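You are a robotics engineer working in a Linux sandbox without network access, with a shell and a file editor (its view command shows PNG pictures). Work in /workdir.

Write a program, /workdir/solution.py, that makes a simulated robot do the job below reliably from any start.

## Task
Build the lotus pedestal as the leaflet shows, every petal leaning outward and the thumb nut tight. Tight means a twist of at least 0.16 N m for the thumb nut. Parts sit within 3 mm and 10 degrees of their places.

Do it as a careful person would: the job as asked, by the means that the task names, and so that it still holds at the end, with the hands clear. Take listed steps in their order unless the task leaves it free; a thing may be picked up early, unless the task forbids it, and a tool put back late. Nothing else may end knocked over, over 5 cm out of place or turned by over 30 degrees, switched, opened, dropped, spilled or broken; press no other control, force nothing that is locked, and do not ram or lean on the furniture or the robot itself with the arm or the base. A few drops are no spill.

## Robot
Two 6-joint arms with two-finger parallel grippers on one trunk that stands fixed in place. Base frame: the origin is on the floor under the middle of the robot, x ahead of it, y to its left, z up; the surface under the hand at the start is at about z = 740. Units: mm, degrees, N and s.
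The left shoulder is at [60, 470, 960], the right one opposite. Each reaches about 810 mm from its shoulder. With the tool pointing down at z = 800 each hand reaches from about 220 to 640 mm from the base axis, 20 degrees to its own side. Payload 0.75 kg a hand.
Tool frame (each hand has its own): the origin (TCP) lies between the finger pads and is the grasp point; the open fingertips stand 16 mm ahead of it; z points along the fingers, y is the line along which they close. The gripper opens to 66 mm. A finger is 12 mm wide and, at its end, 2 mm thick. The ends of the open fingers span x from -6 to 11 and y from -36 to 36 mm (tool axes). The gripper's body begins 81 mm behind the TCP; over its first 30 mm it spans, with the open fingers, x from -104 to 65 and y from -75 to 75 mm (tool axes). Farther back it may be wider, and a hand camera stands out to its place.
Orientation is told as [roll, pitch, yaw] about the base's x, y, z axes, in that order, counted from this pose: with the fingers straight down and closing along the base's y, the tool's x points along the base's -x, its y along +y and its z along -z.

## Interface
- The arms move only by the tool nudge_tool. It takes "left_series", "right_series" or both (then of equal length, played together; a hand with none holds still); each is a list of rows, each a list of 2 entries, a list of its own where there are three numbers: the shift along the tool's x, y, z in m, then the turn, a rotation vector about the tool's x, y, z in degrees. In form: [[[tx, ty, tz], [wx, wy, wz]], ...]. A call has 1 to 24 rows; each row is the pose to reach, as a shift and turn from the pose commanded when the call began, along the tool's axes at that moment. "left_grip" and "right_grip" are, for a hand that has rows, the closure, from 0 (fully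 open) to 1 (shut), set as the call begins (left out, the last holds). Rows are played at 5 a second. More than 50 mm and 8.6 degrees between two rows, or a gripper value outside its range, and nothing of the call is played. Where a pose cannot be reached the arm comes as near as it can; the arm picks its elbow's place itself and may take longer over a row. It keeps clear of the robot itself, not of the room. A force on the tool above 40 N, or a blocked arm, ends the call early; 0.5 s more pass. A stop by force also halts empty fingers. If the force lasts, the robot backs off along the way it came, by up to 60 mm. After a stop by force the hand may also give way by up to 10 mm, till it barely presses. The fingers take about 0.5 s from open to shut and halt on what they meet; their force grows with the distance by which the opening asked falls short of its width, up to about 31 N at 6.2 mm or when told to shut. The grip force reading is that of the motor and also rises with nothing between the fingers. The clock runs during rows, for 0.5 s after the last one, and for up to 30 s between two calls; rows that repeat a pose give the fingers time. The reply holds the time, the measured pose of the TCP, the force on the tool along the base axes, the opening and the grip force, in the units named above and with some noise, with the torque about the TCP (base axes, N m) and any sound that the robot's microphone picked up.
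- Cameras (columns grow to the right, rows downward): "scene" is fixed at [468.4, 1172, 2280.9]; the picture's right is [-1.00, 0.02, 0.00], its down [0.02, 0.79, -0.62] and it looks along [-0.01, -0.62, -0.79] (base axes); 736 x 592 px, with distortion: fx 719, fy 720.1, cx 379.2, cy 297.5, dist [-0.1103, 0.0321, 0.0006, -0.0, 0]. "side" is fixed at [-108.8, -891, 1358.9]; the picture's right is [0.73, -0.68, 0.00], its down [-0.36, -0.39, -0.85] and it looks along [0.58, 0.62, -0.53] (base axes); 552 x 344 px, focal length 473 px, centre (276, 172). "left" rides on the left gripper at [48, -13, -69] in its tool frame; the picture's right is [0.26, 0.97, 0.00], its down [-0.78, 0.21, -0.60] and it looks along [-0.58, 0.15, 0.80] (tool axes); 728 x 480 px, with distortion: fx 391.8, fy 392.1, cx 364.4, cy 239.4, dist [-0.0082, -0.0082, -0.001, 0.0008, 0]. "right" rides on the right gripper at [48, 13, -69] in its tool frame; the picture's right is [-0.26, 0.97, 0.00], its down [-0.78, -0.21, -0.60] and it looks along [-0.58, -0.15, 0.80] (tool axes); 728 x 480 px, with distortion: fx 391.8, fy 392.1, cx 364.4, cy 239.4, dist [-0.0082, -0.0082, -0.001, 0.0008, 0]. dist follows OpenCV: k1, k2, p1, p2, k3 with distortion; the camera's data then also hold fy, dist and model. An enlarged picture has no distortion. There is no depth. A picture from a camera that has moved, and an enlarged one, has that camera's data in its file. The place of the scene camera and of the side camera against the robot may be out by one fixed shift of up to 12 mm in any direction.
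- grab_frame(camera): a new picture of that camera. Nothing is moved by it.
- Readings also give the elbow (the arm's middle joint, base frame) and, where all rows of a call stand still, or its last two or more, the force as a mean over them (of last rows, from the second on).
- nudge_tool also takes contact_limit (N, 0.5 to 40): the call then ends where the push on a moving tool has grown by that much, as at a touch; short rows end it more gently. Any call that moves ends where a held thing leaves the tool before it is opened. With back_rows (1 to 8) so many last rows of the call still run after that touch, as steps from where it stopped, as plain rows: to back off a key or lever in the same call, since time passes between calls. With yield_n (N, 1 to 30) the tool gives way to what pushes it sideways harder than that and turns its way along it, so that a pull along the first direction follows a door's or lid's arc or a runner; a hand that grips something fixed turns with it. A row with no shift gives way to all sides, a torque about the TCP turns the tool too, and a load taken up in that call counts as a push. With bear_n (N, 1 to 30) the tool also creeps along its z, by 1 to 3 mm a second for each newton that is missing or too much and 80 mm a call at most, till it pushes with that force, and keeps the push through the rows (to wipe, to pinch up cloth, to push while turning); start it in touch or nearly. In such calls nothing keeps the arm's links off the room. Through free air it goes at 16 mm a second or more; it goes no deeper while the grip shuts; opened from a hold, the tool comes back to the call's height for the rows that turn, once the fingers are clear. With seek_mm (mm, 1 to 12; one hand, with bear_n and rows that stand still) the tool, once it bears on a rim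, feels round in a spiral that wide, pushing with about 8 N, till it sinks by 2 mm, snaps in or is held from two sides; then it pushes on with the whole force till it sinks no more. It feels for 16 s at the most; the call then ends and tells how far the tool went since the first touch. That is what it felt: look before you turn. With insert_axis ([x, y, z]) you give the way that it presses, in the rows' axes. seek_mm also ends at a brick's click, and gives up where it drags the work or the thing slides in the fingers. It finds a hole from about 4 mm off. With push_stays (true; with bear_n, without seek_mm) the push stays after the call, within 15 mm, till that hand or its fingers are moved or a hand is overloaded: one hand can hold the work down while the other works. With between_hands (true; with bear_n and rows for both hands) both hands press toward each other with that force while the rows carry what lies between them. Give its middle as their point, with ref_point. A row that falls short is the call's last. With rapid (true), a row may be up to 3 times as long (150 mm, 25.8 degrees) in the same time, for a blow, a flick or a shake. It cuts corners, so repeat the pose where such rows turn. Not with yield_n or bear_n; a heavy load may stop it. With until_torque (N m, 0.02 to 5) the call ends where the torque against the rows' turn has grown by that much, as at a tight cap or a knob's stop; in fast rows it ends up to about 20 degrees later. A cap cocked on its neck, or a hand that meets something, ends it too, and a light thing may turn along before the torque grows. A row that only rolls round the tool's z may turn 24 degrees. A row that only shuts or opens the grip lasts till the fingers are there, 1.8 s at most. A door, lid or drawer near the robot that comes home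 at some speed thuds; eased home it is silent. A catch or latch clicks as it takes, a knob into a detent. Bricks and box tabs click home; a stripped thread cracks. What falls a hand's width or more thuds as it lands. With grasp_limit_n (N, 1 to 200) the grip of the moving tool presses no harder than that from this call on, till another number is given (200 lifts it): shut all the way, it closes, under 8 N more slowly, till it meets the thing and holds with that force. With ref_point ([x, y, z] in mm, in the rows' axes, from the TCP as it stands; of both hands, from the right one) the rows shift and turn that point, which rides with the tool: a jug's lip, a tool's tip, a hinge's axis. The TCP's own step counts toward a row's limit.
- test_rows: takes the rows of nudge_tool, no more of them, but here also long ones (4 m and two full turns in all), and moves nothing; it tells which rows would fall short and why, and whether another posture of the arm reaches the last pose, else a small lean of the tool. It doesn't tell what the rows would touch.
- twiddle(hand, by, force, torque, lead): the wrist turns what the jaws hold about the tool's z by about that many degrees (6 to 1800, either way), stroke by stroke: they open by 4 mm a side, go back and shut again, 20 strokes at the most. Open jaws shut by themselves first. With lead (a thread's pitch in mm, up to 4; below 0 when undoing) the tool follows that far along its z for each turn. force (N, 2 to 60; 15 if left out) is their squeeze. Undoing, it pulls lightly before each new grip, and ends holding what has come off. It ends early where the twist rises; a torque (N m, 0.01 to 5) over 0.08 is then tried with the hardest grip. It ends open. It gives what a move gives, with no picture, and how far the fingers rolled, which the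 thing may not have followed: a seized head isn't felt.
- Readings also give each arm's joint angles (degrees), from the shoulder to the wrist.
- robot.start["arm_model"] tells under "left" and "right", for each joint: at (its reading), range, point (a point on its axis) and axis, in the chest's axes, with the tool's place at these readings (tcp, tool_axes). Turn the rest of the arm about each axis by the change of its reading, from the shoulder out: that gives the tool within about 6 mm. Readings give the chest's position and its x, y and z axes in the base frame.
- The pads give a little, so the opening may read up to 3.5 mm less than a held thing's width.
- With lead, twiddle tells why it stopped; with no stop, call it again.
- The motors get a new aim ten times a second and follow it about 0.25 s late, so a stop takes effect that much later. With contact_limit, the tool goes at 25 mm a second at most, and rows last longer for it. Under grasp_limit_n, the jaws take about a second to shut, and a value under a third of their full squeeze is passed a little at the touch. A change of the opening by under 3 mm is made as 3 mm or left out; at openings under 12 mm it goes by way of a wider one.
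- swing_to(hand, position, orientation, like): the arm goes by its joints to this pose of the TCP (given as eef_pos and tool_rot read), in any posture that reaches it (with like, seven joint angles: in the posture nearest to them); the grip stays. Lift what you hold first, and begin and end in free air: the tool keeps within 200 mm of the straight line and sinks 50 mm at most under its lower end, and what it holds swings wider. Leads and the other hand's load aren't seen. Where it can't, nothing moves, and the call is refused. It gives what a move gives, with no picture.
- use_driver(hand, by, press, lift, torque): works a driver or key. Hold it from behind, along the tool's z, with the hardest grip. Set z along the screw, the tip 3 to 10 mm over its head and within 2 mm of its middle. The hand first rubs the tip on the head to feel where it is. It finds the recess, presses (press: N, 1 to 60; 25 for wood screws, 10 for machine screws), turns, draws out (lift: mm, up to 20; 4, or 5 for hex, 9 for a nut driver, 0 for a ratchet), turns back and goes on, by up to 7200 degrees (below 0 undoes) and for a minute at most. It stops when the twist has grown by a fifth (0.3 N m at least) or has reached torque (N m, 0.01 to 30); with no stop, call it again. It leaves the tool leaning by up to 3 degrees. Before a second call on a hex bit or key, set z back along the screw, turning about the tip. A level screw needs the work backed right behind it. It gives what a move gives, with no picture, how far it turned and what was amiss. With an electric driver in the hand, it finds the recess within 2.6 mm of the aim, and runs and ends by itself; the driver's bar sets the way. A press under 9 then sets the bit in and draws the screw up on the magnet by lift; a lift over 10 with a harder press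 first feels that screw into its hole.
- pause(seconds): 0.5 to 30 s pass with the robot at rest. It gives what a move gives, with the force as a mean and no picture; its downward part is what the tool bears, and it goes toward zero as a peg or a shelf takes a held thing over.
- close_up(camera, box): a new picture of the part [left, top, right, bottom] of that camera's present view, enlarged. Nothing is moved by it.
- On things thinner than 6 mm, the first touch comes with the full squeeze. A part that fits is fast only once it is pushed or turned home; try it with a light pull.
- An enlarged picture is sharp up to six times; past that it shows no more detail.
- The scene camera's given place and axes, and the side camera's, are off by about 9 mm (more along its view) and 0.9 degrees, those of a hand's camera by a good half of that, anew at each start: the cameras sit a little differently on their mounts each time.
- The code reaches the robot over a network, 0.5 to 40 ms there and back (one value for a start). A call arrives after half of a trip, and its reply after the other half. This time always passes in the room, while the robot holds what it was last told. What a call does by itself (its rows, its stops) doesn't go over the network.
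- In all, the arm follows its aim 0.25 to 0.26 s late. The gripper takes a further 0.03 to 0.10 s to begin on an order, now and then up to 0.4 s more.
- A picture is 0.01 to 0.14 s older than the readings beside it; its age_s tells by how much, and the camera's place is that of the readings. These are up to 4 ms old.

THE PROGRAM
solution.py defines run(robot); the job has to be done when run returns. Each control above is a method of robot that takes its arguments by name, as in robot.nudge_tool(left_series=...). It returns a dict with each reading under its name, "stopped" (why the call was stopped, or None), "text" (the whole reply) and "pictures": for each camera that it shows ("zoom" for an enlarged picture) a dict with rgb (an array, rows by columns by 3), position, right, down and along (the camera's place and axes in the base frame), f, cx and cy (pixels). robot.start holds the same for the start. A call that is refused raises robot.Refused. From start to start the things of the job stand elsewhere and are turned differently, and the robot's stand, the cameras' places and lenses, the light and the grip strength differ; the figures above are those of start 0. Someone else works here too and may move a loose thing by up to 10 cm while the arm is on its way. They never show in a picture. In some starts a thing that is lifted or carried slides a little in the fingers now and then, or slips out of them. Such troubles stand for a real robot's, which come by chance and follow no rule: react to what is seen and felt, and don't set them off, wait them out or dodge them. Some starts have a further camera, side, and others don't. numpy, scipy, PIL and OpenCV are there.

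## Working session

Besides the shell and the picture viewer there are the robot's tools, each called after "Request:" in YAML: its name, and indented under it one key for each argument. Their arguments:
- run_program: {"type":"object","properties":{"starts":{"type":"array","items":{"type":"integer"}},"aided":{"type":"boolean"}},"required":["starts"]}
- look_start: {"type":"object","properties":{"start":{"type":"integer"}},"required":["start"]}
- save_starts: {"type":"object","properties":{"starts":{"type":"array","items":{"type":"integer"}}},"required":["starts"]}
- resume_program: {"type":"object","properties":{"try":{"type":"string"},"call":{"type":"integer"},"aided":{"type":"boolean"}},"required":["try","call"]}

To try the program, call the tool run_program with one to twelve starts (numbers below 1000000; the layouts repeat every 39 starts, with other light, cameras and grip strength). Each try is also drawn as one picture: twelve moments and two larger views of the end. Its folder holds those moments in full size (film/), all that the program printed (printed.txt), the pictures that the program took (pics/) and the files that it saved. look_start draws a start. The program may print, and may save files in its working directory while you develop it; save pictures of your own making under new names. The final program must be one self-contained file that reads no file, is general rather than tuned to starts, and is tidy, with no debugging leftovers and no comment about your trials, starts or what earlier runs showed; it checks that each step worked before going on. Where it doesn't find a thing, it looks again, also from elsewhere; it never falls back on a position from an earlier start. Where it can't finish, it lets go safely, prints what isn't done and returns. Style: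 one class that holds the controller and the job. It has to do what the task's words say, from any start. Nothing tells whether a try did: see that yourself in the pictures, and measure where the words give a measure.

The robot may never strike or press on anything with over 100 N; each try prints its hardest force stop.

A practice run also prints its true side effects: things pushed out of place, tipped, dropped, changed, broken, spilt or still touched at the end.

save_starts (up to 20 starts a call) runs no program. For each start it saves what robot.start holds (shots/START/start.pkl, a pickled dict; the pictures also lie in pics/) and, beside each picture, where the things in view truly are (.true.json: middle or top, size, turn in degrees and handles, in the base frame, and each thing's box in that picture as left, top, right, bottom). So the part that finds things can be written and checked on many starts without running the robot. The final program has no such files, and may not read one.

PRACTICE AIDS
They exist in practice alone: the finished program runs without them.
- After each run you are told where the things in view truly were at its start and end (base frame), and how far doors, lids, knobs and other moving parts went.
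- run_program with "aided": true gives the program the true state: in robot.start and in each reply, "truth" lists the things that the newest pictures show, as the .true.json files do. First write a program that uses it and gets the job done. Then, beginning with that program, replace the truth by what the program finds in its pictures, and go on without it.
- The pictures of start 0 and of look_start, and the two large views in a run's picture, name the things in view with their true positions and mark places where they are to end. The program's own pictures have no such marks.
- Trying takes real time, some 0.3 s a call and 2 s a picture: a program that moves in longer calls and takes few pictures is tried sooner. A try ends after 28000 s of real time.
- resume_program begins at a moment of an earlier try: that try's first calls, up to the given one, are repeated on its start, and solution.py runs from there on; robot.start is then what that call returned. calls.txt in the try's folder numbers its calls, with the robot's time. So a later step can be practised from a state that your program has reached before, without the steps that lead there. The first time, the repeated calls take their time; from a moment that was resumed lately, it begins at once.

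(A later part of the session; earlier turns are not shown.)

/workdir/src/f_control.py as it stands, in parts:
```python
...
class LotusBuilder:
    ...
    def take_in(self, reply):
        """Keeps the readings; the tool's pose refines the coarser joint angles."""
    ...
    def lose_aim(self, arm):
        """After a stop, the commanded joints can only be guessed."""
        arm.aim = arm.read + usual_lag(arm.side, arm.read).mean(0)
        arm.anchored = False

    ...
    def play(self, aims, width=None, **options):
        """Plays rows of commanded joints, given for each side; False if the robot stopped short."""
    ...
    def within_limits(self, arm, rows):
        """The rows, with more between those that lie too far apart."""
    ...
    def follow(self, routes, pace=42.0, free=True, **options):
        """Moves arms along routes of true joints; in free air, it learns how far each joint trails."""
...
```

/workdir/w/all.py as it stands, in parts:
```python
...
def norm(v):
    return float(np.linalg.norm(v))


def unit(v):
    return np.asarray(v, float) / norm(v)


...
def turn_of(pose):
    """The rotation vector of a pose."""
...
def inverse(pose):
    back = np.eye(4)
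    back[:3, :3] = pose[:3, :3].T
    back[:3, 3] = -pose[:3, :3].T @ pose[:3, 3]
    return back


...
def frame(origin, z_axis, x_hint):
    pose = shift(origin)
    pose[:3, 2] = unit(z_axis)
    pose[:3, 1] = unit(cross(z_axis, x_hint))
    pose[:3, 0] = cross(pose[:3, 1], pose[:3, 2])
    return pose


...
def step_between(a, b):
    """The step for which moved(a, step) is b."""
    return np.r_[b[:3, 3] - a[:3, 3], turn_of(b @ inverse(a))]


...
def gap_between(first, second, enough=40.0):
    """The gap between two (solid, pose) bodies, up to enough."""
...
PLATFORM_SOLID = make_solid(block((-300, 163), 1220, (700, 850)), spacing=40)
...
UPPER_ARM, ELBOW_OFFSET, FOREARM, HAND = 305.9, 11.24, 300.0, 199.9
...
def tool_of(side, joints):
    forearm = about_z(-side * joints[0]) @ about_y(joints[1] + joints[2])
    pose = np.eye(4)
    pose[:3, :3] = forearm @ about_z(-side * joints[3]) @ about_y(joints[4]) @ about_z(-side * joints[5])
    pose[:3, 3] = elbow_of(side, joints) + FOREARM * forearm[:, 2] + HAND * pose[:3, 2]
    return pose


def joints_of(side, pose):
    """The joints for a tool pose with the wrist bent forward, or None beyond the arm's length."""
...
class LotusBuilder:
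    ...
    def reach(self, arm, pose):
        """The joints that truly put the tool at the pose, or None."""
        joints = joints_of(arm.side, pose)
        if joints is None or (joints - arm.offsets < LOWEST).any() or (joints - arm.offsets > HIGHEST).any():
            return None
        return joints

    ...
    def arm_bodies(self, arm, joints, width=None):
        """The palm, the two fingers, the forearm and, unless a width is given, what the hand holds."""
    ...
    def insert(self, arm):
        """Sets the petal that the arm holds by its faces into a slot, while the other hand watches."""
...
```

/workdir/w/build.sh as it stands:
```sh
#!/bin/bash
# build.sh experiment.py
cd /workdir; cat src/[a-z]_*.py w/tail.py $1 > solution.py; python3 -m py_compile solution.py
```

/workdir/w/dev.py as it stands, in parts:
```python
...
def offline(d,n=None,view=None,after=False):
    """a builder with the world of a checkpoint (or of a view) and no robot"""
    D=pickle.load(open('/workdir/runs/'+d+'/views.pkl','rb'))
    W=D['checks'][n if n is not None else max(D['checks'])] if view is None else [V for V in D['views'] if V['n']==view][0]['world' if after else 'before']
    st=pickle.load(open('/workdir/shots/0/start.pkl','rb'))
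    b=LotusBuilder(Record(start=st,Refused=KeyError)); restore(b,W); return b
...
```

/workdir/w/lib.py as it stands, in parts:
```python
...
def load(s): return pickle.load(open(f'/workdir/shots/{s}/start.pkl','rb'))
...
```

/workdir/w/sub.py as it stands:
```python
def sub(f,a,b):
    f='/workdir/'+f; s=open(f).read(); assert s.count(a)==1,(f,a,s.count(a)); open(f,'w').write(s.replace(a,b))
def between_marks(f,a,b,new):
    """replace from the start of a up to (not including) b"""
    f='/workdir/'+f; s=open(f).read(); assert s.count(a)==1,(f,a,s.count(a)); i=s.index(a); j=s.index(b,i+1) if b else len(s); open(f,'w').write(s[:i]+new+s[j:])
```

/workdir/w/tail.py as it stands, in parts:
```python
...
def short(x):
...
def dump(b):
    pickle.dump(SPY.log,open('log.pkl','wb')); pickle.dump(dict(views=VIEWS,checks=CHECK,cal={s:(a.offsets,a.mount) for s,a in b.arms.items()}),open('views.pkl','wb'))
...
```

View /workdir/start0/pics/000_scene.png

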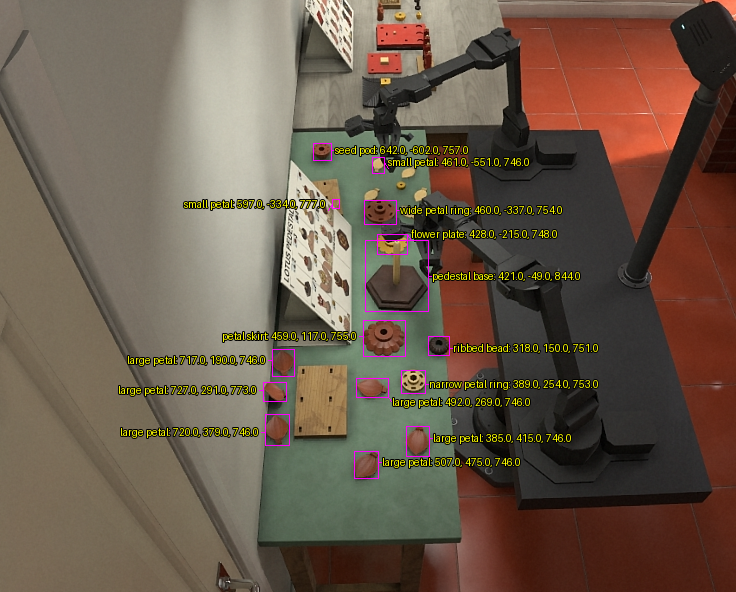

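```bash
cd /workdir && cat w/dev.py w/draw.py w/mont.py; ls runs | tail -20; ls w
```

```text
import sys,json,pickle,glob,time,os
for f in sorted(glob.glob('/workdir/src/[a-z]_*.py')): pass
exec(compile(''.join(open(f).read() for f in sorted(glob.glob('/workdir/src/[a-z]_*.py'))),'/workdir/w/all.py','exec'))
open('/workdir/w/all.py','w').write(''.join(open(f).read() for f in sorted(glob.glob('/workdir/src/[a-z]_*.py'))))
exec(open('/workdir/w/draw.py').read())
def loadview(path):
    j=json.load(open(path[:-4]+'.json')); j['rgb']=cv2.imread(path)[:,:,::-1].copy()
    v=make_view(j); v.path=path
    return v
def runpics(d):
    L=pickle.load(open(d+'/log.pkl','rb')); ps=[p for p in sorted(glob.glob(d+'/pics/*.png')) if '/000_' not in p]
    out=[]; st={}; ps=ps[len(ps)-sum('left_eef_pos' not in r for r in L):]
    for r in L:
        if 'left_eef_pos' in r: st=r
        else: out.append((r,ps[len(out)],st))
    return out
def fitdims(make,par,sig,items,tint=None,rounds=(10,6,4,4,3),slack=(8,8,8,3,3,5),extra=None):
    """joint fit of shape parameters and poses; items=[view,pose,others]"""
    par=np.array(par,float); p0=par.copy(); sig=np.array(sig,float); n=len(par)
    E=[it[1].copy() for it in items]
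    for reach in rounds:
        D=[]; cache={}
        for it in items:
            v,pose,oth=it[:3]; key=tuple(it[3:])
            if key not in cache:
                S=make(par,*key); cache[key]=S,[(make(par+np.eye(n)[k]*0.01,*key).points-S.points)/0.01 for k in range(n)]
            S,dV=cache[key]
            m=edge_points(v,S,pose,oth,most=600); e,t=m.edges,m.part
            if len(t)<3: D.append((np.zeros((1,4)),np.zeros((1,4)),np.zeros((1,6)),np.zeros((1,n)))); continue
            off,w=edges_across(v,m,reach,tint); J=pixel_rates(v,m,pose[:3,3])
            Jp=np.array([(((d[e[:,0]]*(1-t)+d[e[:,1]]*t)@pose[:3,:3].T)*J[:,:3]).sum(1) for d in dV]).T
            D.append((off,w,J,Jp))
        x=np.zeros(n+6*len(items))
        for sg in np.geomspace(reach/2,max(reach/6,0.7),7):
            H=np.zeros((len(x),len(x))); g=np.zeros(len(x)); sup=[]
            H[:n,:n]=np.diag(1/sig**2); g[:n]=-(par+x[:n]-p0)/sig**2
            if extra is not None:
                r0=extra(par+x[:n]); A=np.array([(extra(par+x[:n]+np.eye(n)[k]*0.01)-r0)/0.01 for k in range(n)]).T
                H[:n,:n]+=A.T@A; g[:n]-=A.T@r0
            for i,(off,w,J,Jp) in enumerate(D):
                idx=np.r_[0:n,n+6*i:n+6*i+6]; A=np.c_[Jp,J]
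                miss=off-(A@x[idx])[:,None]; b=w*np.exp(-.5*(miss/sg)**2); sup.append((np.minimum(2*w,1)*np.exp(-.5*(miss/1.2)**2)).max(1).mean()); b/=b.sum(1,keepdims=True)+0.15
                tr=0.3/max(sg,1)**2
                H[np.ix_(idx,idx)]+=tr*(A.T*b.sum(1))@A; g[idx]+=tr*A.T@(b*miss).sum(1)
                k=idx[n:]; P=1/np.array(slack,float)**2; H[k,k]+=P; g[k]-=P*(step_between(E[i],items[i][1])+x[k])
            x+=np.linalg.solve(H,g)
        par+=x[:n]
        for i,it in enumerate(items): it[1]=moved(it[1],x[n+6*i:n+6*i+6])
    return par,np.sqrt(np.diag(np.linalg.inv(H))[:n]),np.array(sup)
def runviews(d,tag=None):
    D=pickle.load(open(d+'/views.pkl','rb')); byn={r['n']:p for r,p,st in runpics(d)}; out=[]
    for V in D['views']:
        if tag and V['tag']!=tag and not (isinstance(tag,tuple) and V['tag'] in tag): continue
        v=loadview(byn[V['n']]); v.pose=V['pose']; v.n=V['n']; v.side=V['side']; v.V=V; v.read=V['read']
        v.covers=[(FINGER_COVERS[sg],V['tools'][s]@shift(Y*sg*V['widths'][s]/2)) for s in (v.side,-v.side) for sg in (1,-1)]+[(PALM_COVERS[-v.side],V['tools'][-v.side])]
        out.append(v)
    return out
def ortho(views,z=740,x=(150,850),y=(-800,800),res=1.0):
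    xs=np.arange(x[1],x[0],-res); ys=np.arange(y[1],y[0],-res); G=np.dstack([*np.meshgrid(xs,ys,indexing='ij'),np.full((len(xs),len(ys)),z)])
    out=np.zeros(G.shape,np.uint8); best=np.full(G.shape[:2],-1.0)
    for v in views:
        p=project(v,G); m=np.full(v.size[::-1],255,np.uint8)
        for s,P in v.covers[:2]: cv2.fillConvexPoly(m,cv2.convexHull(np.clip(project(v,carry(P,s.points)),-5000,5000).astype(np.int32)),0)
        ok=cv2.remap(m,p.astype(np.float32),None,0)>0; d=v.pose[:3,3]-G; q=d[...,2]/np.linalg.norm(d,axis=2)*ok
        im=cv2.remap(bgr(v),p.astype(np.float32),None,1); k=(q>best)&ok; out[k]=im[k]; best[k]=q[k]
    for yy in range(y[0],y[1],100): cv2.line(out,(int((y[1]-yy)/res),0),(int((y[1]-yy)/res),8),(0,255,255)); cv2.putText(out,str(yy),(int((y[1]-yy)/res),20),0,.4,(0,255,255))
    for xx in range(x[0]+50,x[1],100): cv2.line(out,(0,int((x[1]-xx)/res)),(8,int((x[1]-xx)/res)),(0,255,255)); cv2.putText(out,str(xx),(10,int((x[1]-xx)/res)),0,.4,(0,255,255))
    return out
KINDS={k.name:k for k in [BASE,LEAFLET,*RACKS,*LOOSE]}
def restore(b,W):
    b.things=[Record(kind=KINDS[n],pose=p,seat=s,failures=0) for n,p,s in W['things']]; b.base=b.all_of(BASE)[0]; b.table,b.table_size=W['table'],W['table_size']
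    b.fixtures=[(WALL_SOLID,b.table),(PLATFORM_SOLID,np.eye(4))]
    for s,a in b.arms.items():
        vars(a).update(W['arms'][s]); l=W['loads'].get(s); a.load=l and Record(kind=KINDS[l[0]],hold=l[1],width=l[2],by_faces=l[3])
def offline(d,n=None,view=None,after=False):
    """a builder with the world of a checkpoint (or of a view) and no robot"""
    D=pickle.load(open('/workdir/runs/'+d+'/views.pkl','rb'))
    W=D['checks'][n if n is not None else max(D['checks'])] if view is None else [V for V in D['views'] if V['n']==view][0]['world' if after else 'before']
    st=pickle.load(open('/workdir/shots/0/start.pkl','rb'))
    b=LotusBuilder(Record(start=st,Refused=KeyError)); restore(b,W); return b
def body_name(b,body):
    for t in b.things:
        if t.kind.solid is body[0] and t.pose is body[1]: return t.kind.name
    return {id(WALL_SOLID):'wall',id(PLATFORM_SOLID):'platform',id(FOREARM_SOLID):'forearm',id(PALM_SOLIDS[1]):'palm',id(PALM_SOLIDS[-1]):'palm',id(FINGER_SOLIDS[1]):'finger',id(FINGER_SOLIDS[-1]):'finger'}.get(id(body[0]),'load')
def gaps(b,arm,joints,below=30):
    return sorted((round(g,1),body_name(b,x),body_name(b,o)) for x in b.arm_bodies(arm,joints) for o in b.obstacles(arm) for g in [gap_between(x,o,below)] if g<below)
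np.set_printoptions(precision=2,suppress=True,linewidth=160)
def bgr(v,gamma=0.8): return np.ascontiguousarray((255*(np.clip(v.smooth[:,:,::-1],0,255)/255)**gamma).astype(np.uint8))
def draw(v,bodies,others=(),img=None,col=(0,255,255)):
    img=bgr(v) if img is None else img
    for i,(s,p) in enumerate(bodies):
        m=edge_points(v,s,p,[b for k,b in enumerate(bodies) if k!=i]+list(others),most=300)
        for u,r in zip(m.pixels,m.rim): cv2.circle(img,(int(u[0]*16),int(u[1]*16)),14,col if r else (255,255,0),-1,cv2.LINE_AA,4)
    return img
def sheet(out,ims,cols,sc=1.0):
    H=max(i.shape[0] for i in ims); W=max(i.shape[1] for i in ims); T=[]
    for i in ims:
        t=np.zeros((H,W,3),np.uint8); t[:i.shape[0],:i.shape[1]]=i
        T.append(cv2.resize(t,None,fx=sc,fy=sc,interpolation=cv2.INTER_AREA if sc<1 else cv2.INTER_CUBIC))
    while len(T)%cols: T.append(np.zeros_like(T[0]))
    cv2.imwrite(out,np.vstack([np.hstack(T[i:i+cols]) for i in range(0,len(T),cols)]))
def label(img,t,y=22,sc=0.7):
    cv2.putText(img,t,(4,y),0,sc,(0,0,0),4); cv2.putText(img,t,(4,y),0,sc,(255,255,255),1); return img
def things(r): t=r['truth']; return t['things'] if isinstance(t,dict) else t
import sys,cv2,numpy as np,glob
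# mont.py out cols scale files...
out,cols,sc=sys.argv[1],int(sys.argv[2]),float(sys.argv[3]); fs=sys.argv[4:]
ims=[cv2.imread(f) for f in fs]
H=max(i.shape[0] for i in ims); W=max(i.shape[1] for i in ims)
T=[]
for f,i in zip(fs,ims):
    t=np.zeros((H,W,3),np.uint8); t[:i.shape[0],:i.shape[1]]=i
    t=cv2.resize(t,None,fx=sc,fy=sc,interpolation=cv2.INTER_AREA if sc<1 else cv2.INTER_CUBIC)
    cv2.putText(t,f.split('/')[-1][:-4],(3,14),0,0.5,(0,255,255),1); T.append(t)
while len(T)%cols: T.append(np.zeros_like(T[0]))
cv2.imwrite(out,np.vstack([np.hstack(T[i:i+cols]) for i in range(0,len(T),cols)]))
011_start2
011_start4
011_start6
011_start7
011_start8
011_start9
012_start0
012_start1
012_start2
012_start3
013_start0
013_start1
013_start2
013_start3
014_start0
015_start0
016_start0
016_start1
016_start2
016_start3
a.png
all.py
b.png
base0.py
build.sh
cal.pkl
d1.py
dev.py
draw.py
g1.py
g2.py
g3.py
lg.sh
lib.py
m0.png
m12.png
m24.png
m36.png
m_arm.py
m_base.py
m_finger.py
m_lag.py
m_petal.py
m_petal2.py
m_round.py
mont.py
petal.pkl
petal2.pkl
refit.py
sub.py
sysid.py
t.py
tail.py
x1.py
x2.py
x3.py
x4.py
```

```bash
cd /workdir && cat > /tmp/e1.py <<'EOF'
exec(open('/workdir/w/sub.py').read())
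between_marks('src/f_control.py','    def play(self, aims','    def rows_for','''    def play(self, aims, width=None, **options):
        """Plays rows of commanded joints, given for each side; False if the robot stopped short."""
        count = max(len(rows) for rows in aims.values())
        for side in aims if width is not None else ():
            options[f"{self.arms[side].name}_grip"] = float(np.clip(1 - width / 66, 0, 1))
        for first in range(0, count, 22):
            chunks = {side: [rows[min(k, len(rows) - 1)] for k in range(first, min(first + 22, count))]
                      for side, rows in aims.items()}
            for side, chunk in chunks.items():
                back = inverse(tool_of(side, self.arms[side].aim))
                steps = [back @ tool_of(side, joints) for joints in chunk]
                options[f"{self.arms[side].name}_series"] = [[(s[:3, 3] / 1000).tolist(), turn_of(s).tolist()]
                                                             for s in steps]
            if self.take_in(self.robot.nudge_tool(**options))["stopped"]:
                for side in aims:
                    self.lose_aim(self.arms[side])
                return False
            for side, chunk in chunks.items():
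                self.arms[side].aim = chunk[-1]
        return True

''')
between_marks('src/f_control.py','    def within_limits(self','    def follow(','''    def within_limits(self, arm, rows):
        """The rows, with more between those that lie too far apart."""
        checked, waiting = [arm.aim], list(rows)
        while waiting:
            step = step_between(tool_of(arm.side, checked[-1]), tool_of(arm.side, waiting[0]))
            if norm(step[:3]) < 48.5 and norm(step[3:]) < 8.2:
                checked.append(waiting.pop(0))
            else:
                waiting.insert(0, (checked[-1] + waiting[0]) / 2)
        return checked[1:]

''')
EOF
python3 /tmp/e1.py; grep -n -i "refus" runs/016_start3/log.txt | head; grep -n -i "refus" runs/016_start3/calls.txt | head -3
```

```text
73:[99 178s]   !! take Refused('row 1 steps farther than a row can; nothing moved')
76:[103 185s]   !! inspect Refused('row 1 steps farther than a row can; nothing moved')
79:[104 185s]   !! inspect Refused('row 4 steps farther than a row can; nothing moved')
82:[107 189s]   !! inspect Refused('row 1 steps farther than a row can; nothing moved')
85:[108 189s]   !! inspect Refused('row 4 steps farther than a row can; nothing moved')
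88:[111 194s]   !! inspect Refused('row 1 steps farther than a row can; nothing moved')
91:[112 194s]   !! inspect Refused('row 4 steps farther than a row can; nothing moved')
```

```bash
cd /workdir && sed -n 60,76p runs/016_start3/log.txt | cut -c1-200; sed -n 94,101p runs/016_start3/calls.txt | cut -c1-260; python3 - <<'EOF'
import pickle,numpy as np
np.set_printoptions(precision=1,suppress=True)
L=pickle.load(open('/workdir/runs/016_start3/log.pkl','rb'))
for e in L:
    if 95<=e['n']<=100: print(e['n'],e['call'],e['kw'],e.get('aim',{}).get(1),e.get('read',{}).get(1),e.get('aim',{}).get(-1),e.get('read',{}).get(-1))
EOF
```

```text
[86 161s]  measure_load left -> 0.78 [0.0 -0.1 0.1 0.1 0.1 0.1]
[90 164s]  settle left -> 1.94
[91 166s]  lower left -> -3.32
[92 169s]  lower left -> 0.06
[93 170s]  grip left -> 58.50
[94 171s]  > confirm_seated right petal skirt [0.0 0.0 26.0 0.0 0.0 -120.0]
[95 171s]   add petal skirt@[361.1 68.7 766.0] -> petal skirt@[361.1 68.7 766.0]
[95 171s]   > locate_base right view95
[95 171s]   true_view view95 -> 0.74
[95 171s] > fetch ribbed bead
[95 171s]  > inspect left ribbed bead@[305.2 445.5 737.7]
[98 178s]  plan_hub_grasp left -> {width=53 style=(45,180) cost=1.67 opening=66 room=7.32}
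[98 178s]  > take left ribbed bead@[305.2 445.5 737.7] {width=53 style=(45,180) cost=1.67 opening=66 room=7.32}
[99 178s]   !! take Refused('row 1 steps farther than a row can; nothing moved')
[99 178s] > fetch ribbed bead
[99 178s]  > inspect left ribbed bead@[305.2 445.5 737.7]
[103 185s]   !! inspect Refused('row 1 steps farther than a row can; nothing moved')
94 170.8 s nudge_tool
95 170.8 s close_up
96 175.2 s nudge_tool
97 178.1 s nudge_tool
98 178.1 s grab_frame
99 184.1 s nudge_tool
100 184.9 s nudge_tool
101 184.9 s grab_frame
95 close_up {'camera': 'right', 'box': [139, 0, 564, 280]} None None None None
96 nudge_tool {'left_grip': 0.0, 'left_series': 22} None None None None
97 nudge_tool {'left_grip': 0.0, 'left_series': 12} [  4.3  -4.2 136.2   2.9  53.2 -17. ] [ 44.9  38.7  88.5 -81.5  93.7 -36.5] [ 43.7  -5.6 101.7  27.9  58.2 -21.7] [ 43.6  -5.3 102.3  27.9  57.9 -21.6]
98 grab_frame {'camera': 'left'} None None None None
100 nudge_tool {'left_grip': 0.0, 'left_series': 22} None None None None
```

```bash
cd /workdir && python3 - <<'EOF'
import pickle,numpy as np
np.set_printoptions(precision=1,suppress=True)
L=pickle.load(open('/workdir/runs/016_start3/log.pkl','rb'))
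for e in L:
    if e['n'] in(94,96,97): print(e['n'],e['call'],e['kw'],e.get('aim',{}).get(1),e.get('read',{}).get(1)); print(e['text'][:900])
EOF
```

```text
94 nudge_tool {'left_series': 5} [ 76.8  42.5  80.  -50.   76.  -57.5] [ 74.1  46.6  81.8 -51.9  72.4 -56.2]
time_s: 170.8
left_eef_pos: [332.6, 60.7, 807.0]
left_tool_rot: [-2.4, 49.5, -157.5]
left_ft_force: [0.2, 0.3, -3.3]
left_moment: [-0.09, 0.02, -0.13]
left_width: 58.5
left_grip_force: 0.0
left_joint angles: [74.1, 46.6, 0.0, 81.8, -51.9, 72.4, -56.2]
left_elbow: [131.0, 220.9, 1122.9]
left hand out of reach, approached as far as the arm can: row 3 (row 3: the arm would meet the robot's body; short by 8.0 mm and 0.0 degrees)
right_eef_pos: [306.6, -125.6, 1065.9]
right_tool_rot: [20.3, -30.6, 49.8]
right_ft_force: [-0.7, -1.9, 0.5]
right_moment: [0.04, -0.1, -0.03]
right_width: 65.9
right_grip_force: 0.2
right_joint angles: [43.6, -5.4, 0.0, 102.4, 27.9, 57.9, -21.6]
right_elbow: [83.0, -448.0, 1263.7]
left joints allow a turn about the tool's z of: [0.0, -230.0]
chest position: [-0.1, 0.0, 960.0]
chest axes: [[1.0, 0.0, 0.0], [0.0, 1.0, 0.0], [0.0, 0.0, 1.0]]
96 nudge_tool {'left_grip': 0.0, 'left_series': 22} None None
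time_s: 175.2
left_eef_pos: [332.9, 59.8, 809.6]
left_tool_rot: [-2.1, 49.6, -157.1]
left_ft_force: [-0.7, 0.7, -3.0]
left_moment: [-0.06, 0.03, -0.08]
left_width: 65.5
left_grip_force: 0.0
left_joint angles: [74.1, 46.5, 0.0, 81.5, -51.9, 72.7, -56.3]
left_elbow: [131.0, 220.9, 1124.2]
left hand out of reach, approached as far as the arm can: row 1 (row 1: the arm would meet the robot's body; short by 14.0 mm and 2.0 degrees)
right_eef_pos: [306.6, -125.4, 1065.9]
right_tool_rot: [20.3, -30.5, 49.8]
right_ft_force: [-1.1, -0.5, -0.6]
right_moment: [0.01, -0.08, -0.06]
right_width: 65.9
right_grip_force: 0.0
right_joint angles: [43.6, -5.3, 0.0, 102.4, 27.9, 57.9, -21.6]
right_elbow: [83.0, -448.0, 1263.7]
left joints allow a turn about the tool's z of: [0.0, -230.0]
chest position: [-0.1, 0.0, 960.0]
chest axes: [[1.0, 0.0, 0.0], [0.0, 1.0, 0.0], [0.0, 0.0, 1.0]]
97 nudge_tool {'left_grip': 0.0, 'left_series': 12} [  4.3  -4.2 136.2   2.9  53.2 -17. ] [ 44.9  38.7  88.5 -81.5  93.7 -36.5]
time_s: 178.1
left_eef_pos: [514.3, 295.4, 959.3]
left_tool_rot: [73.6, 73.7, -52.7]
left_ft_force: [5.2, -6.0, -3.0]
left_moment: [-0.18, 0.03, 0.17]
left_width: 65.5
left_grip_force: 0.0
left_joint angles: [44.9, 38.7, 0.0, 88.5, -81.5, 93.7, -36.5]
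left_elbow: [225.9, 305.1, 1156.9]
right_eef_pos: [306.6, -125.2, 1065.9]
right_tool_rot: [20.3, -30.5, 49.9]
right_ft_force: [-0.6, -0.6, 0.3]
right_moment: [0.04, -0.05, -0.02]
right_width: 65.9
right_grip_force: 0.1
right_joint angles: [43.6, -5.3, 0.0, 102.3, 27.9, 57.9, -21.6]
right_elbow: [83.0, -448.0, 1263.7]
left joints allow a turn about the tool's z of: [130.0, -210.0]
chest position: [-0.1, 0.0, 960.0]
chest axes: [[1.0, 0.0, 0.0], [0.0, 1.0, 0.0001], [0.0, -0.0001, 1.0]]
```

```bash
cd /workdir && cat > w/x5.py <<'EOF'
import re
def experiment(b):
    out=[]
    for side in (1,-1):
        arm=b.arms[side]
        for tilt in (0,30,55):
            for y in (-120,-60,0,60,120,200,280):
                for z in (900,940,1000,1080):
                    if side==-1 and (tilt!=55 or z!=940): continue
                    way=unit(np.array([1.,-0.35*side,0]))
                    zt=way*np.sin(np.radians(tilt))-Z*np.cos(np.radians(tilt))
                    poses=[frame(np.array([x,y*side,z])+HAND*zt,zt,-way+0*Z if tilt<1 else -Z) for x in np.r_[330,np.arange(280,60,-10)]]
                    ok=[joints_of(side,p) is not None and b.reach(arm,p) is not None for p in poses]
                    back=inverse(tool_of(side,arm.aim))
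                    rows=[[((back@p)[:3,3]/1000).tolist(),turn_of(back@p).tolist()] for p in poses]
                    try: t=b.robot.test_rows(**{arm.name+'_series':rows})['text']
                    except Exception as e: t=repr(e)
                    out.append((side,tilt,y,z,ok,poses,t))
    pickle.dump(out,open('probe.pkl','wb'))
    print(out[0][-1][:600])
EOF
bash w/build.sh w/x5.py
```

```text
(no output)
```

Request:
run_program:
  starts: [0]

```text
start 0: the program ran to its end; ended at 3 s after 91 calls; force stops 0; side effects: none; picture: runs/017_start0/film.png
truly, at the start (base frame, mm): pedestal base middle [421.0, -49.0, 844.0], turned 85.0 degrees; petal skirt middle [459.0, 117.0, 755.0], turned -80.0 degrees; ribbed bead middle [318.0, 150.0, 751.0], turned -112.0 degrees; flower plate middle [428.0, -215.0, 748.0], turned -106.0 degrees; wide petal ring middle [460.0, -337.0, 754.0], turned 94.0 degrees; narrow petal ring middle [389.0, 254.0, 753.0], turned 179.0 degrees; stamen collar middle [325.0, -241.0, 746.0], turned -163.0 degrees; seed pod middle [642.0, -602.0, 757.0], turned -84.0 degrees; large petal middle [717.0, 190.0, 746.0], turned -80.0 degrees; large petal middle [727.0, 291.0, 773.0], turned 22.0 degrees; large petal middle [385.0, 415.0, 746.0], turned 79.0 degrees; large petal middle [492.0, 269.0, 746.0], turned -12.0 degrees; large petal middle [720.0, 379.0, 746.0], turned -79.0 degrees; large petal middle [507.0, 475.0, 746.0], turned 54.0 degrees; small petal middle [597.0, -334.0, 777.0], turned -172.0 degrees; small petal middle [461.0, -551.0, 746.0], turned -101.0 degrees
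truly, at the end (base frame, mm): pedestal base middle [421.0, -49.0, 844.0], turned 85.0 degrees; petal skirt middle [459.0, 117.0, 755.0], turned -80.0 degrees; ribbed bead middle [318.0, 150.0, 751.0], turned -112.0 degrees; flower plate middle [428.0, -215.0, 748.0], turned -106.0 degrees; wide petal ring middle [460.0, -337.0, 754.0], turned 94.0 degrees; narrow petal ring middle [389.0, 254.0, 753.0], turned 179.0 degrees; stamen collar middle [325.0, -241.0, 746.0], turned -163.0 degrees; seed pod middle [642.0, -602.0, 757.0], turned -84.0 degrees; large petal middle [717.0, 190.0, 746.0], turned -80.0 degrees; large petal middle [727.0, 291.0, 773.0], turned 22.0 degrees; large petal middle [385.0, 415.0, 746.0], turned 79.0 degrees; large petal middle [492.0, 269.0, 746.0], turned -12.0 degrees; large petal middle [720.0, 379.0, 746.0], turned -79.0 degrees; large petal middle [507.0, 475.0, 746.0], turned 54.0 degrees; small petal middle [597.0, -334.0, 777.0], turned -172.0 degrees; small petal middle [461.0, -551.0, 746.0], turned -101.0 degrees
left hand would fall short: row 1, 2, 3, 4, 5, 6, 7, 8, 9, 10, 11, 12, 13, 14, 15, 16, 17, 18, 19, 20, 21, 22, 23 (row 1: joint 2 at its end (1 is at the shoulder); short by 105.0 mm and 6.0 degrees; no clear posture reaches the last pose from here)
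built -1 calls 91 sim 0.0 real 33 cpu 0
```

```bash
cd /workdir && python3 - <<'EOF'
import pickle,re,numpy as np
O=pickle.load(open('/workdir/runs/017_start0/probe.pkl','rb'))
xs=np.r_[330,np.arange(280,60,-10)]
for side,tilt,y,z,ok,poses,t in O:
    m=re.search(r'short: row ([\d, ]+) \(row (\d+): ([^;]*);',t)
    first=int(m.group(2)) if m else None
    print(side,tilt,y,z,'reach x<=%s..%s'%(max(xs[ok]) if any(ok) else None,min(xs[ok]) if any(ok) else None), (xs[first-1],m.group(3)[:28],len(m.group(1).split(','))) if m else t[:50])
EOF
```

```text
1 0 -120 900 reach x<=None..None (np.int64(330), 'joint 2 at its end (1 is at ', 23)
1 0 -120 940 reach x<=None..None (np.int64(330), 'joint 2 at its end (1 is at ', 23)
1 0 -120 1000 reach x<=160..70 (np.int64(330), 'joint 2 at its end (1 is at ', 23)
1 0 -120 1080 reach x<=110..70 (np.int64(330), 'the arm is stretched', 14)
1 0 -60 900 reach x<=270..70 (np.int64(330), 'joint 2 at its end (1 is at ', 19)
1 0 -60 940 reach x<=280..70 (np.int64(240), 'the arm would meet the robot', 18)
1 0 -60 1000 reach x<=330..70 (np.int64(210), 'the arm would meet the robot', 15)
1 0 -60 1080 reach x<=280..70 every row is in reach
1 0 0 900 reach x<=330..70 (np.int64(240), 'the arm would meet the robot', 18)
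1 0 0 940 reach x<=330..70 (np.int64(240), 'the arm would meet the robot', 18)
1 0 0 1000 reach x<=330..70 (np.int64(210), 'the arm would meet the robot', 15)
1 0 0 1080 reach x<=330..70 every row is in reach
1 0 60 900 reach x<=330..70 (np.int64(240), 'the arm would meet the robot', 18)
1 0 60 940 reach x<=330..70 (np.int64(240), 'the arm would meet the robot', 18)
1 0 60 1000 reach x<=330..70 (np.int64(210), 'the arm would meet the robot', 15)
1 0 60 1080 reach x<=330..70 every row is in reach
1 0 120 900 reach x<=330..70 (np.int64(240), 'the arm would meet the robot', 18)
1 0 120 940 reach x<=330..70 (np.int64(240), 'the arm would meet the robot', 18)
1 0 120 1000 reach x<=330..70 (np.int64(210), 'the arm would meet the robot', 15)
1 0 120 1080 reach x<=330..70 every row is in reach
1 0 200 900 reach x<=330..70 (np.int64(240), 'the arm would meet the robot', 18)
1 0 200 940 reach x<=330..70 (np.int64(240), 'the arm would meet the robot', 18)
1 0 200 1000 reach x<=330..70 (np.int64(210), 'the arm would meet the robot', 15)
1 0 200 1080 reach x<=330..70 every row is in reach
1 0 280 900 reach x<=330..220 (np.int64(240), 'the arm would meet the robot', 18)
1 0 280 940 reach x<=330..160 (np.int64(240), 'the arm would meet the robot', 18)
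1 0 280 1000 reach x<=330..150 (np.int64(210), 'the arm would meet the robot', 15)
1 0 280 1080 reach x<=330..70 every row is in reach
1 30 -120 900 reach x<=None..None (np.int64(330), 'joint 2 at its end (1 is at ', 23)
1 30 -120 940 reach x<=None..None (np.int64(330), 'joint 2 at its end (1 is at ', 23)
1 30 -120 1000 reach x<=160..70 (np.int64(330), 'joint 2 at its end (1 is at ', 14)
1 30 -120 1080 reach x<=110..70 (np.int64(330), 'the arm is stretched', 15)
1 30 -60 900 reach x<=270..70 (np.int64(330), 'joint 2 at its end (1 is at ', 12)
1 30 -60 940 reach x<=280..70 (np.int64(330), 'joint 2 at its end (1 is at ', 12)
1 30 -60 1000 reach x<=330..70 (np.int64(110), 'the arm would meet the robot', 5)
1 30 -60 1080 reach x<=280..70 (np.int64(330), 'joint 2 at its end (1 is at ', 1)
1 30 0 900 reach x<=330..70 (np.int64(170), 'the arm would meet the robot', 11)
1 30 0 940 reach x<=330..70 (np.int64(170), 'the arm would meet the robot', 11)
1 30 0 1000 reach x<=330..70 (np.int64(110), 'the arm would meet the robot', 5)
1 30 0 1080 reach x<=330..70 every row is in reach
1 30 60 900 reach x<=330..70 (np.int64(180), 'the arm would meet the robot', 12)
1 30 60 940 reach x<=330..70 (np.int64(170), 'the arm would meet the robot', 11)
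1 30 60 1000 reach x<=330..70 (np.int64(110), 'the arm would meet the robot', 5)
1 30 60 1080 reach x<=330..70 every row is in reach
1 30 120 900 reach x<=330..70 (np.int64(180), 'the arm would meet the robot', 12)
1 30 120 940 reach x<=330..70 (np.int64(170), 'the arm would meet the robot', 11)
1 30 120 1000 reach x<=330..70 (np.int64(110), 'the arm would meet the robot', 5)
1 30 120 1080 reach x<=330..70 every row is in reach
1 30 200 900 reach x<=330..70 (np.int64(180), 'the arm would meet the robot', 12)
1 30 200 940 reach x<=330..70 (np.int64(170), 'the arm would meet the robot', 11)
1 30 200 1000 reach x<=330..70 (np.int64(110), 'the arm would meet the robot', 5)
1 30 200 1080 reach x<=330..70 every row is in reach
1 30 280 900 reach x<=330..180 (np.int64(170), 'the arm would meet the robot', 11)
1 30 280 940 reach x<=280..160 (np.int64(170), 'the arm would meet the robot', 11)
1 30 280 1000 reach x<=330..150 (np.int64(110), 'the arm would meet the robot', 5)
1 30 280 1080 reach x<=330..70 every row is in reach
1 55 -120 900 reach x<=None..None (np.int64(330), 'joint 2 at its end (1 is at ', 23)
1 55 -120 940 reach x<=None..None (np.int64(330), 'joint 2 at its end (1 is at ', 20)
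1 55 -120 1000 reach x<=160..70 (np.int64(330), 'the arm is stretched', 10)
1 55 -120 1080 reach x<=110..70 (np.int64(330), 'the arm is stretched', 15)
1 55 -60 900 reach x<=270..70 (np.int64(330), 'joint 2 at its end (1 is at ', 7)
1 55 -60 940 reach x<=280..70 (np.int64(120), 'the arm would meet the robot', 6)
1 55 -60 1000 reach x<=330..70 every row is in reach
1 55 -60 1080 reach x<=280..70 every row is in reach
1 55 0 900 reach x<=330..70 (np.int64(150), 'the arm would meet the robot', 9)
1 55 0 940 reach x<=330..70 (np.int64(120), 'the arm would meet the robot', 6)
1 55 0 1000 reach x<=330..70 every row is in reach
1 55 0 1080 reach x<=330..70 every row is in reach
1 55 60 900 reach x<=330..70 (np.int64(150), 'the arm would meet the robot', 9)
1 55 60 940 reach x<=330..70 (np.int64(120), 'the arm would meet the robot', 6)
1 55 60 1000 reach x<=330..70 every row is in reach
1 55 60 1080 reach x<=330..70 every row is in reach
1 55 120 900 reach x<=330..70 (np.int64(150), 'the arm would meet the robot', 9)
1 55 120 940 reach x<=330..70 (np.int64(120), 'the arm would meet the robot', 6)
1 55 120 1000 reach x<=330..70 every row is in reach
1 55 120 1080 reach x<=330..70 every row is in reach
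1 55 200 900 reach x<=330..70 (np.int64(140), 'the arm would meet the robot', 8)
1 55 200 940 reach x<=330..70 (np.int64(120), 'the arm would meet the robot', 6)
1 55 200 1000 reach x<=330..70 every row is in reach
1 55 200 1080 reach x<=330..70 every row is in reach
1 55 280 900 reach x<=330..270 (np.int64(140), 'the arm would meet the robot', 8)
1 55 280 940 reach x<=330..160 (np.int64(120), 'the arm would meet the robot', 6)
1 55 280 1000 reach x<=330..150 every row is in reach
1 55 280 1080 reach x<=330..70 every row is in reach
-1 55 -120 940 reach x<=None..None (np.int64(330), 'the arm would meet the other', 23)
-1 55 -60 940 reach x<=280..70 (np.int64(330), 'the arm would meet the other', 23)
-1 55 0 940 reach x<=330..70 (np.int64(330), 'the arm would meet the other', 23)
-1 55 60 940 reach x<=330..70 (np.int64(120), 'the arm would meet the robot', 6)
-1 55 120 940 reach x<=330..70 (np.int64(120), 'the arm would meet the robot', 6)
-1 55 200 940 reach x<=330..70 (np.int64(120), 'the arm would meet the robot', 6)
-1 55 280 940 reach x<=330..160 (np.int64(120), 'the arm would meet the robot', 6)
```

```bash
cd /workdir && cat > w/t.py <<'EOF'
exec(open('/workdir/w/dev.py').read())
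import re
O=pickle.load(open('/workdir/runs/017_start0/probe.pkl','rb'))
b=offline('016_start3'); P=(PLATFORM_SOLID,np.eye(4))
for side,tilt,y,z,ok,poses,t in O:
    m=re.search(r'short: row ([\d, ]+) \(row (\d+): ([^;]*);',t)
    if m and "robot" in m.group(3) and y in(0,200):
        k=int(m.group(2))-1; arm=b.arms[side]
        print(side,tilt,y,z,[[round(gap_between(x,P,90)) for x in b.arm_bodies(arm,joints_of(side,poses[i]),66)] for i in (k-1,k)])
arm=b.arms[1]
print([round(gap_between(x,P,90)) for x in b.arm_bodies(arm,np.array([74.1,46.6,81.8,-51.9,72.4,-56.2]),58)])
EOF
python3 w/t.py
```

```text
1 0 0 900 [[15, 68, 38, 39], [5, 59, 28, 36]]
1 0 0 940 [[15, 71, 38, 53], [5, 61, 28, 46]]
1 0 0 1000 [[14, 35, 8, 90], [16, 31, 0, 90]]
1 0 200 900 [[15, 67, 38, 43], [5, 58, 28, 33]]
1 0 200 940 [[15, 71, 38, 49], [5, 61, 28, 42]]
1 0 200 1000 [[14, 38, 8, 90], [16, 31, 0, 90]]
1 30 0 900 [[9, 72, 39, 6], [-1, 62, 29, 6]]
1 30 0 940 [[9, 61, 38, 39], [-1, 54, 29, 41]]
1 30 0 1000 [[5, 14, -5, 90], [5, 6, -7, 90]]
1 30 200 900 [[14, 82, 49, 9], [8, 72, 39, 11]]
1 30 200 940 [[9, 63, 39, 43], [-1, 53, 29, 45]]
1 30 200 1000 [[5, 13, -6, 90], [5, 6, -7, 90]]
1 55 0 900 [[9, 90, 61, 6], [6, 78, 51, 6]]
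1 55 0 940 [[13, 46, 24, 45], [3, 40, 19, 45]]
1 55 200 900 [[6, 77, 51, 12], [-1, 69, 41, 13]]
1 55 200 940 [[13, 47, 25, 44], [3, 44, 21, 44]]
-1 55 200 940 [[13, 25, 47, 44], [3, 21, 44, 44]]
[13, 90, 57, 33]
```

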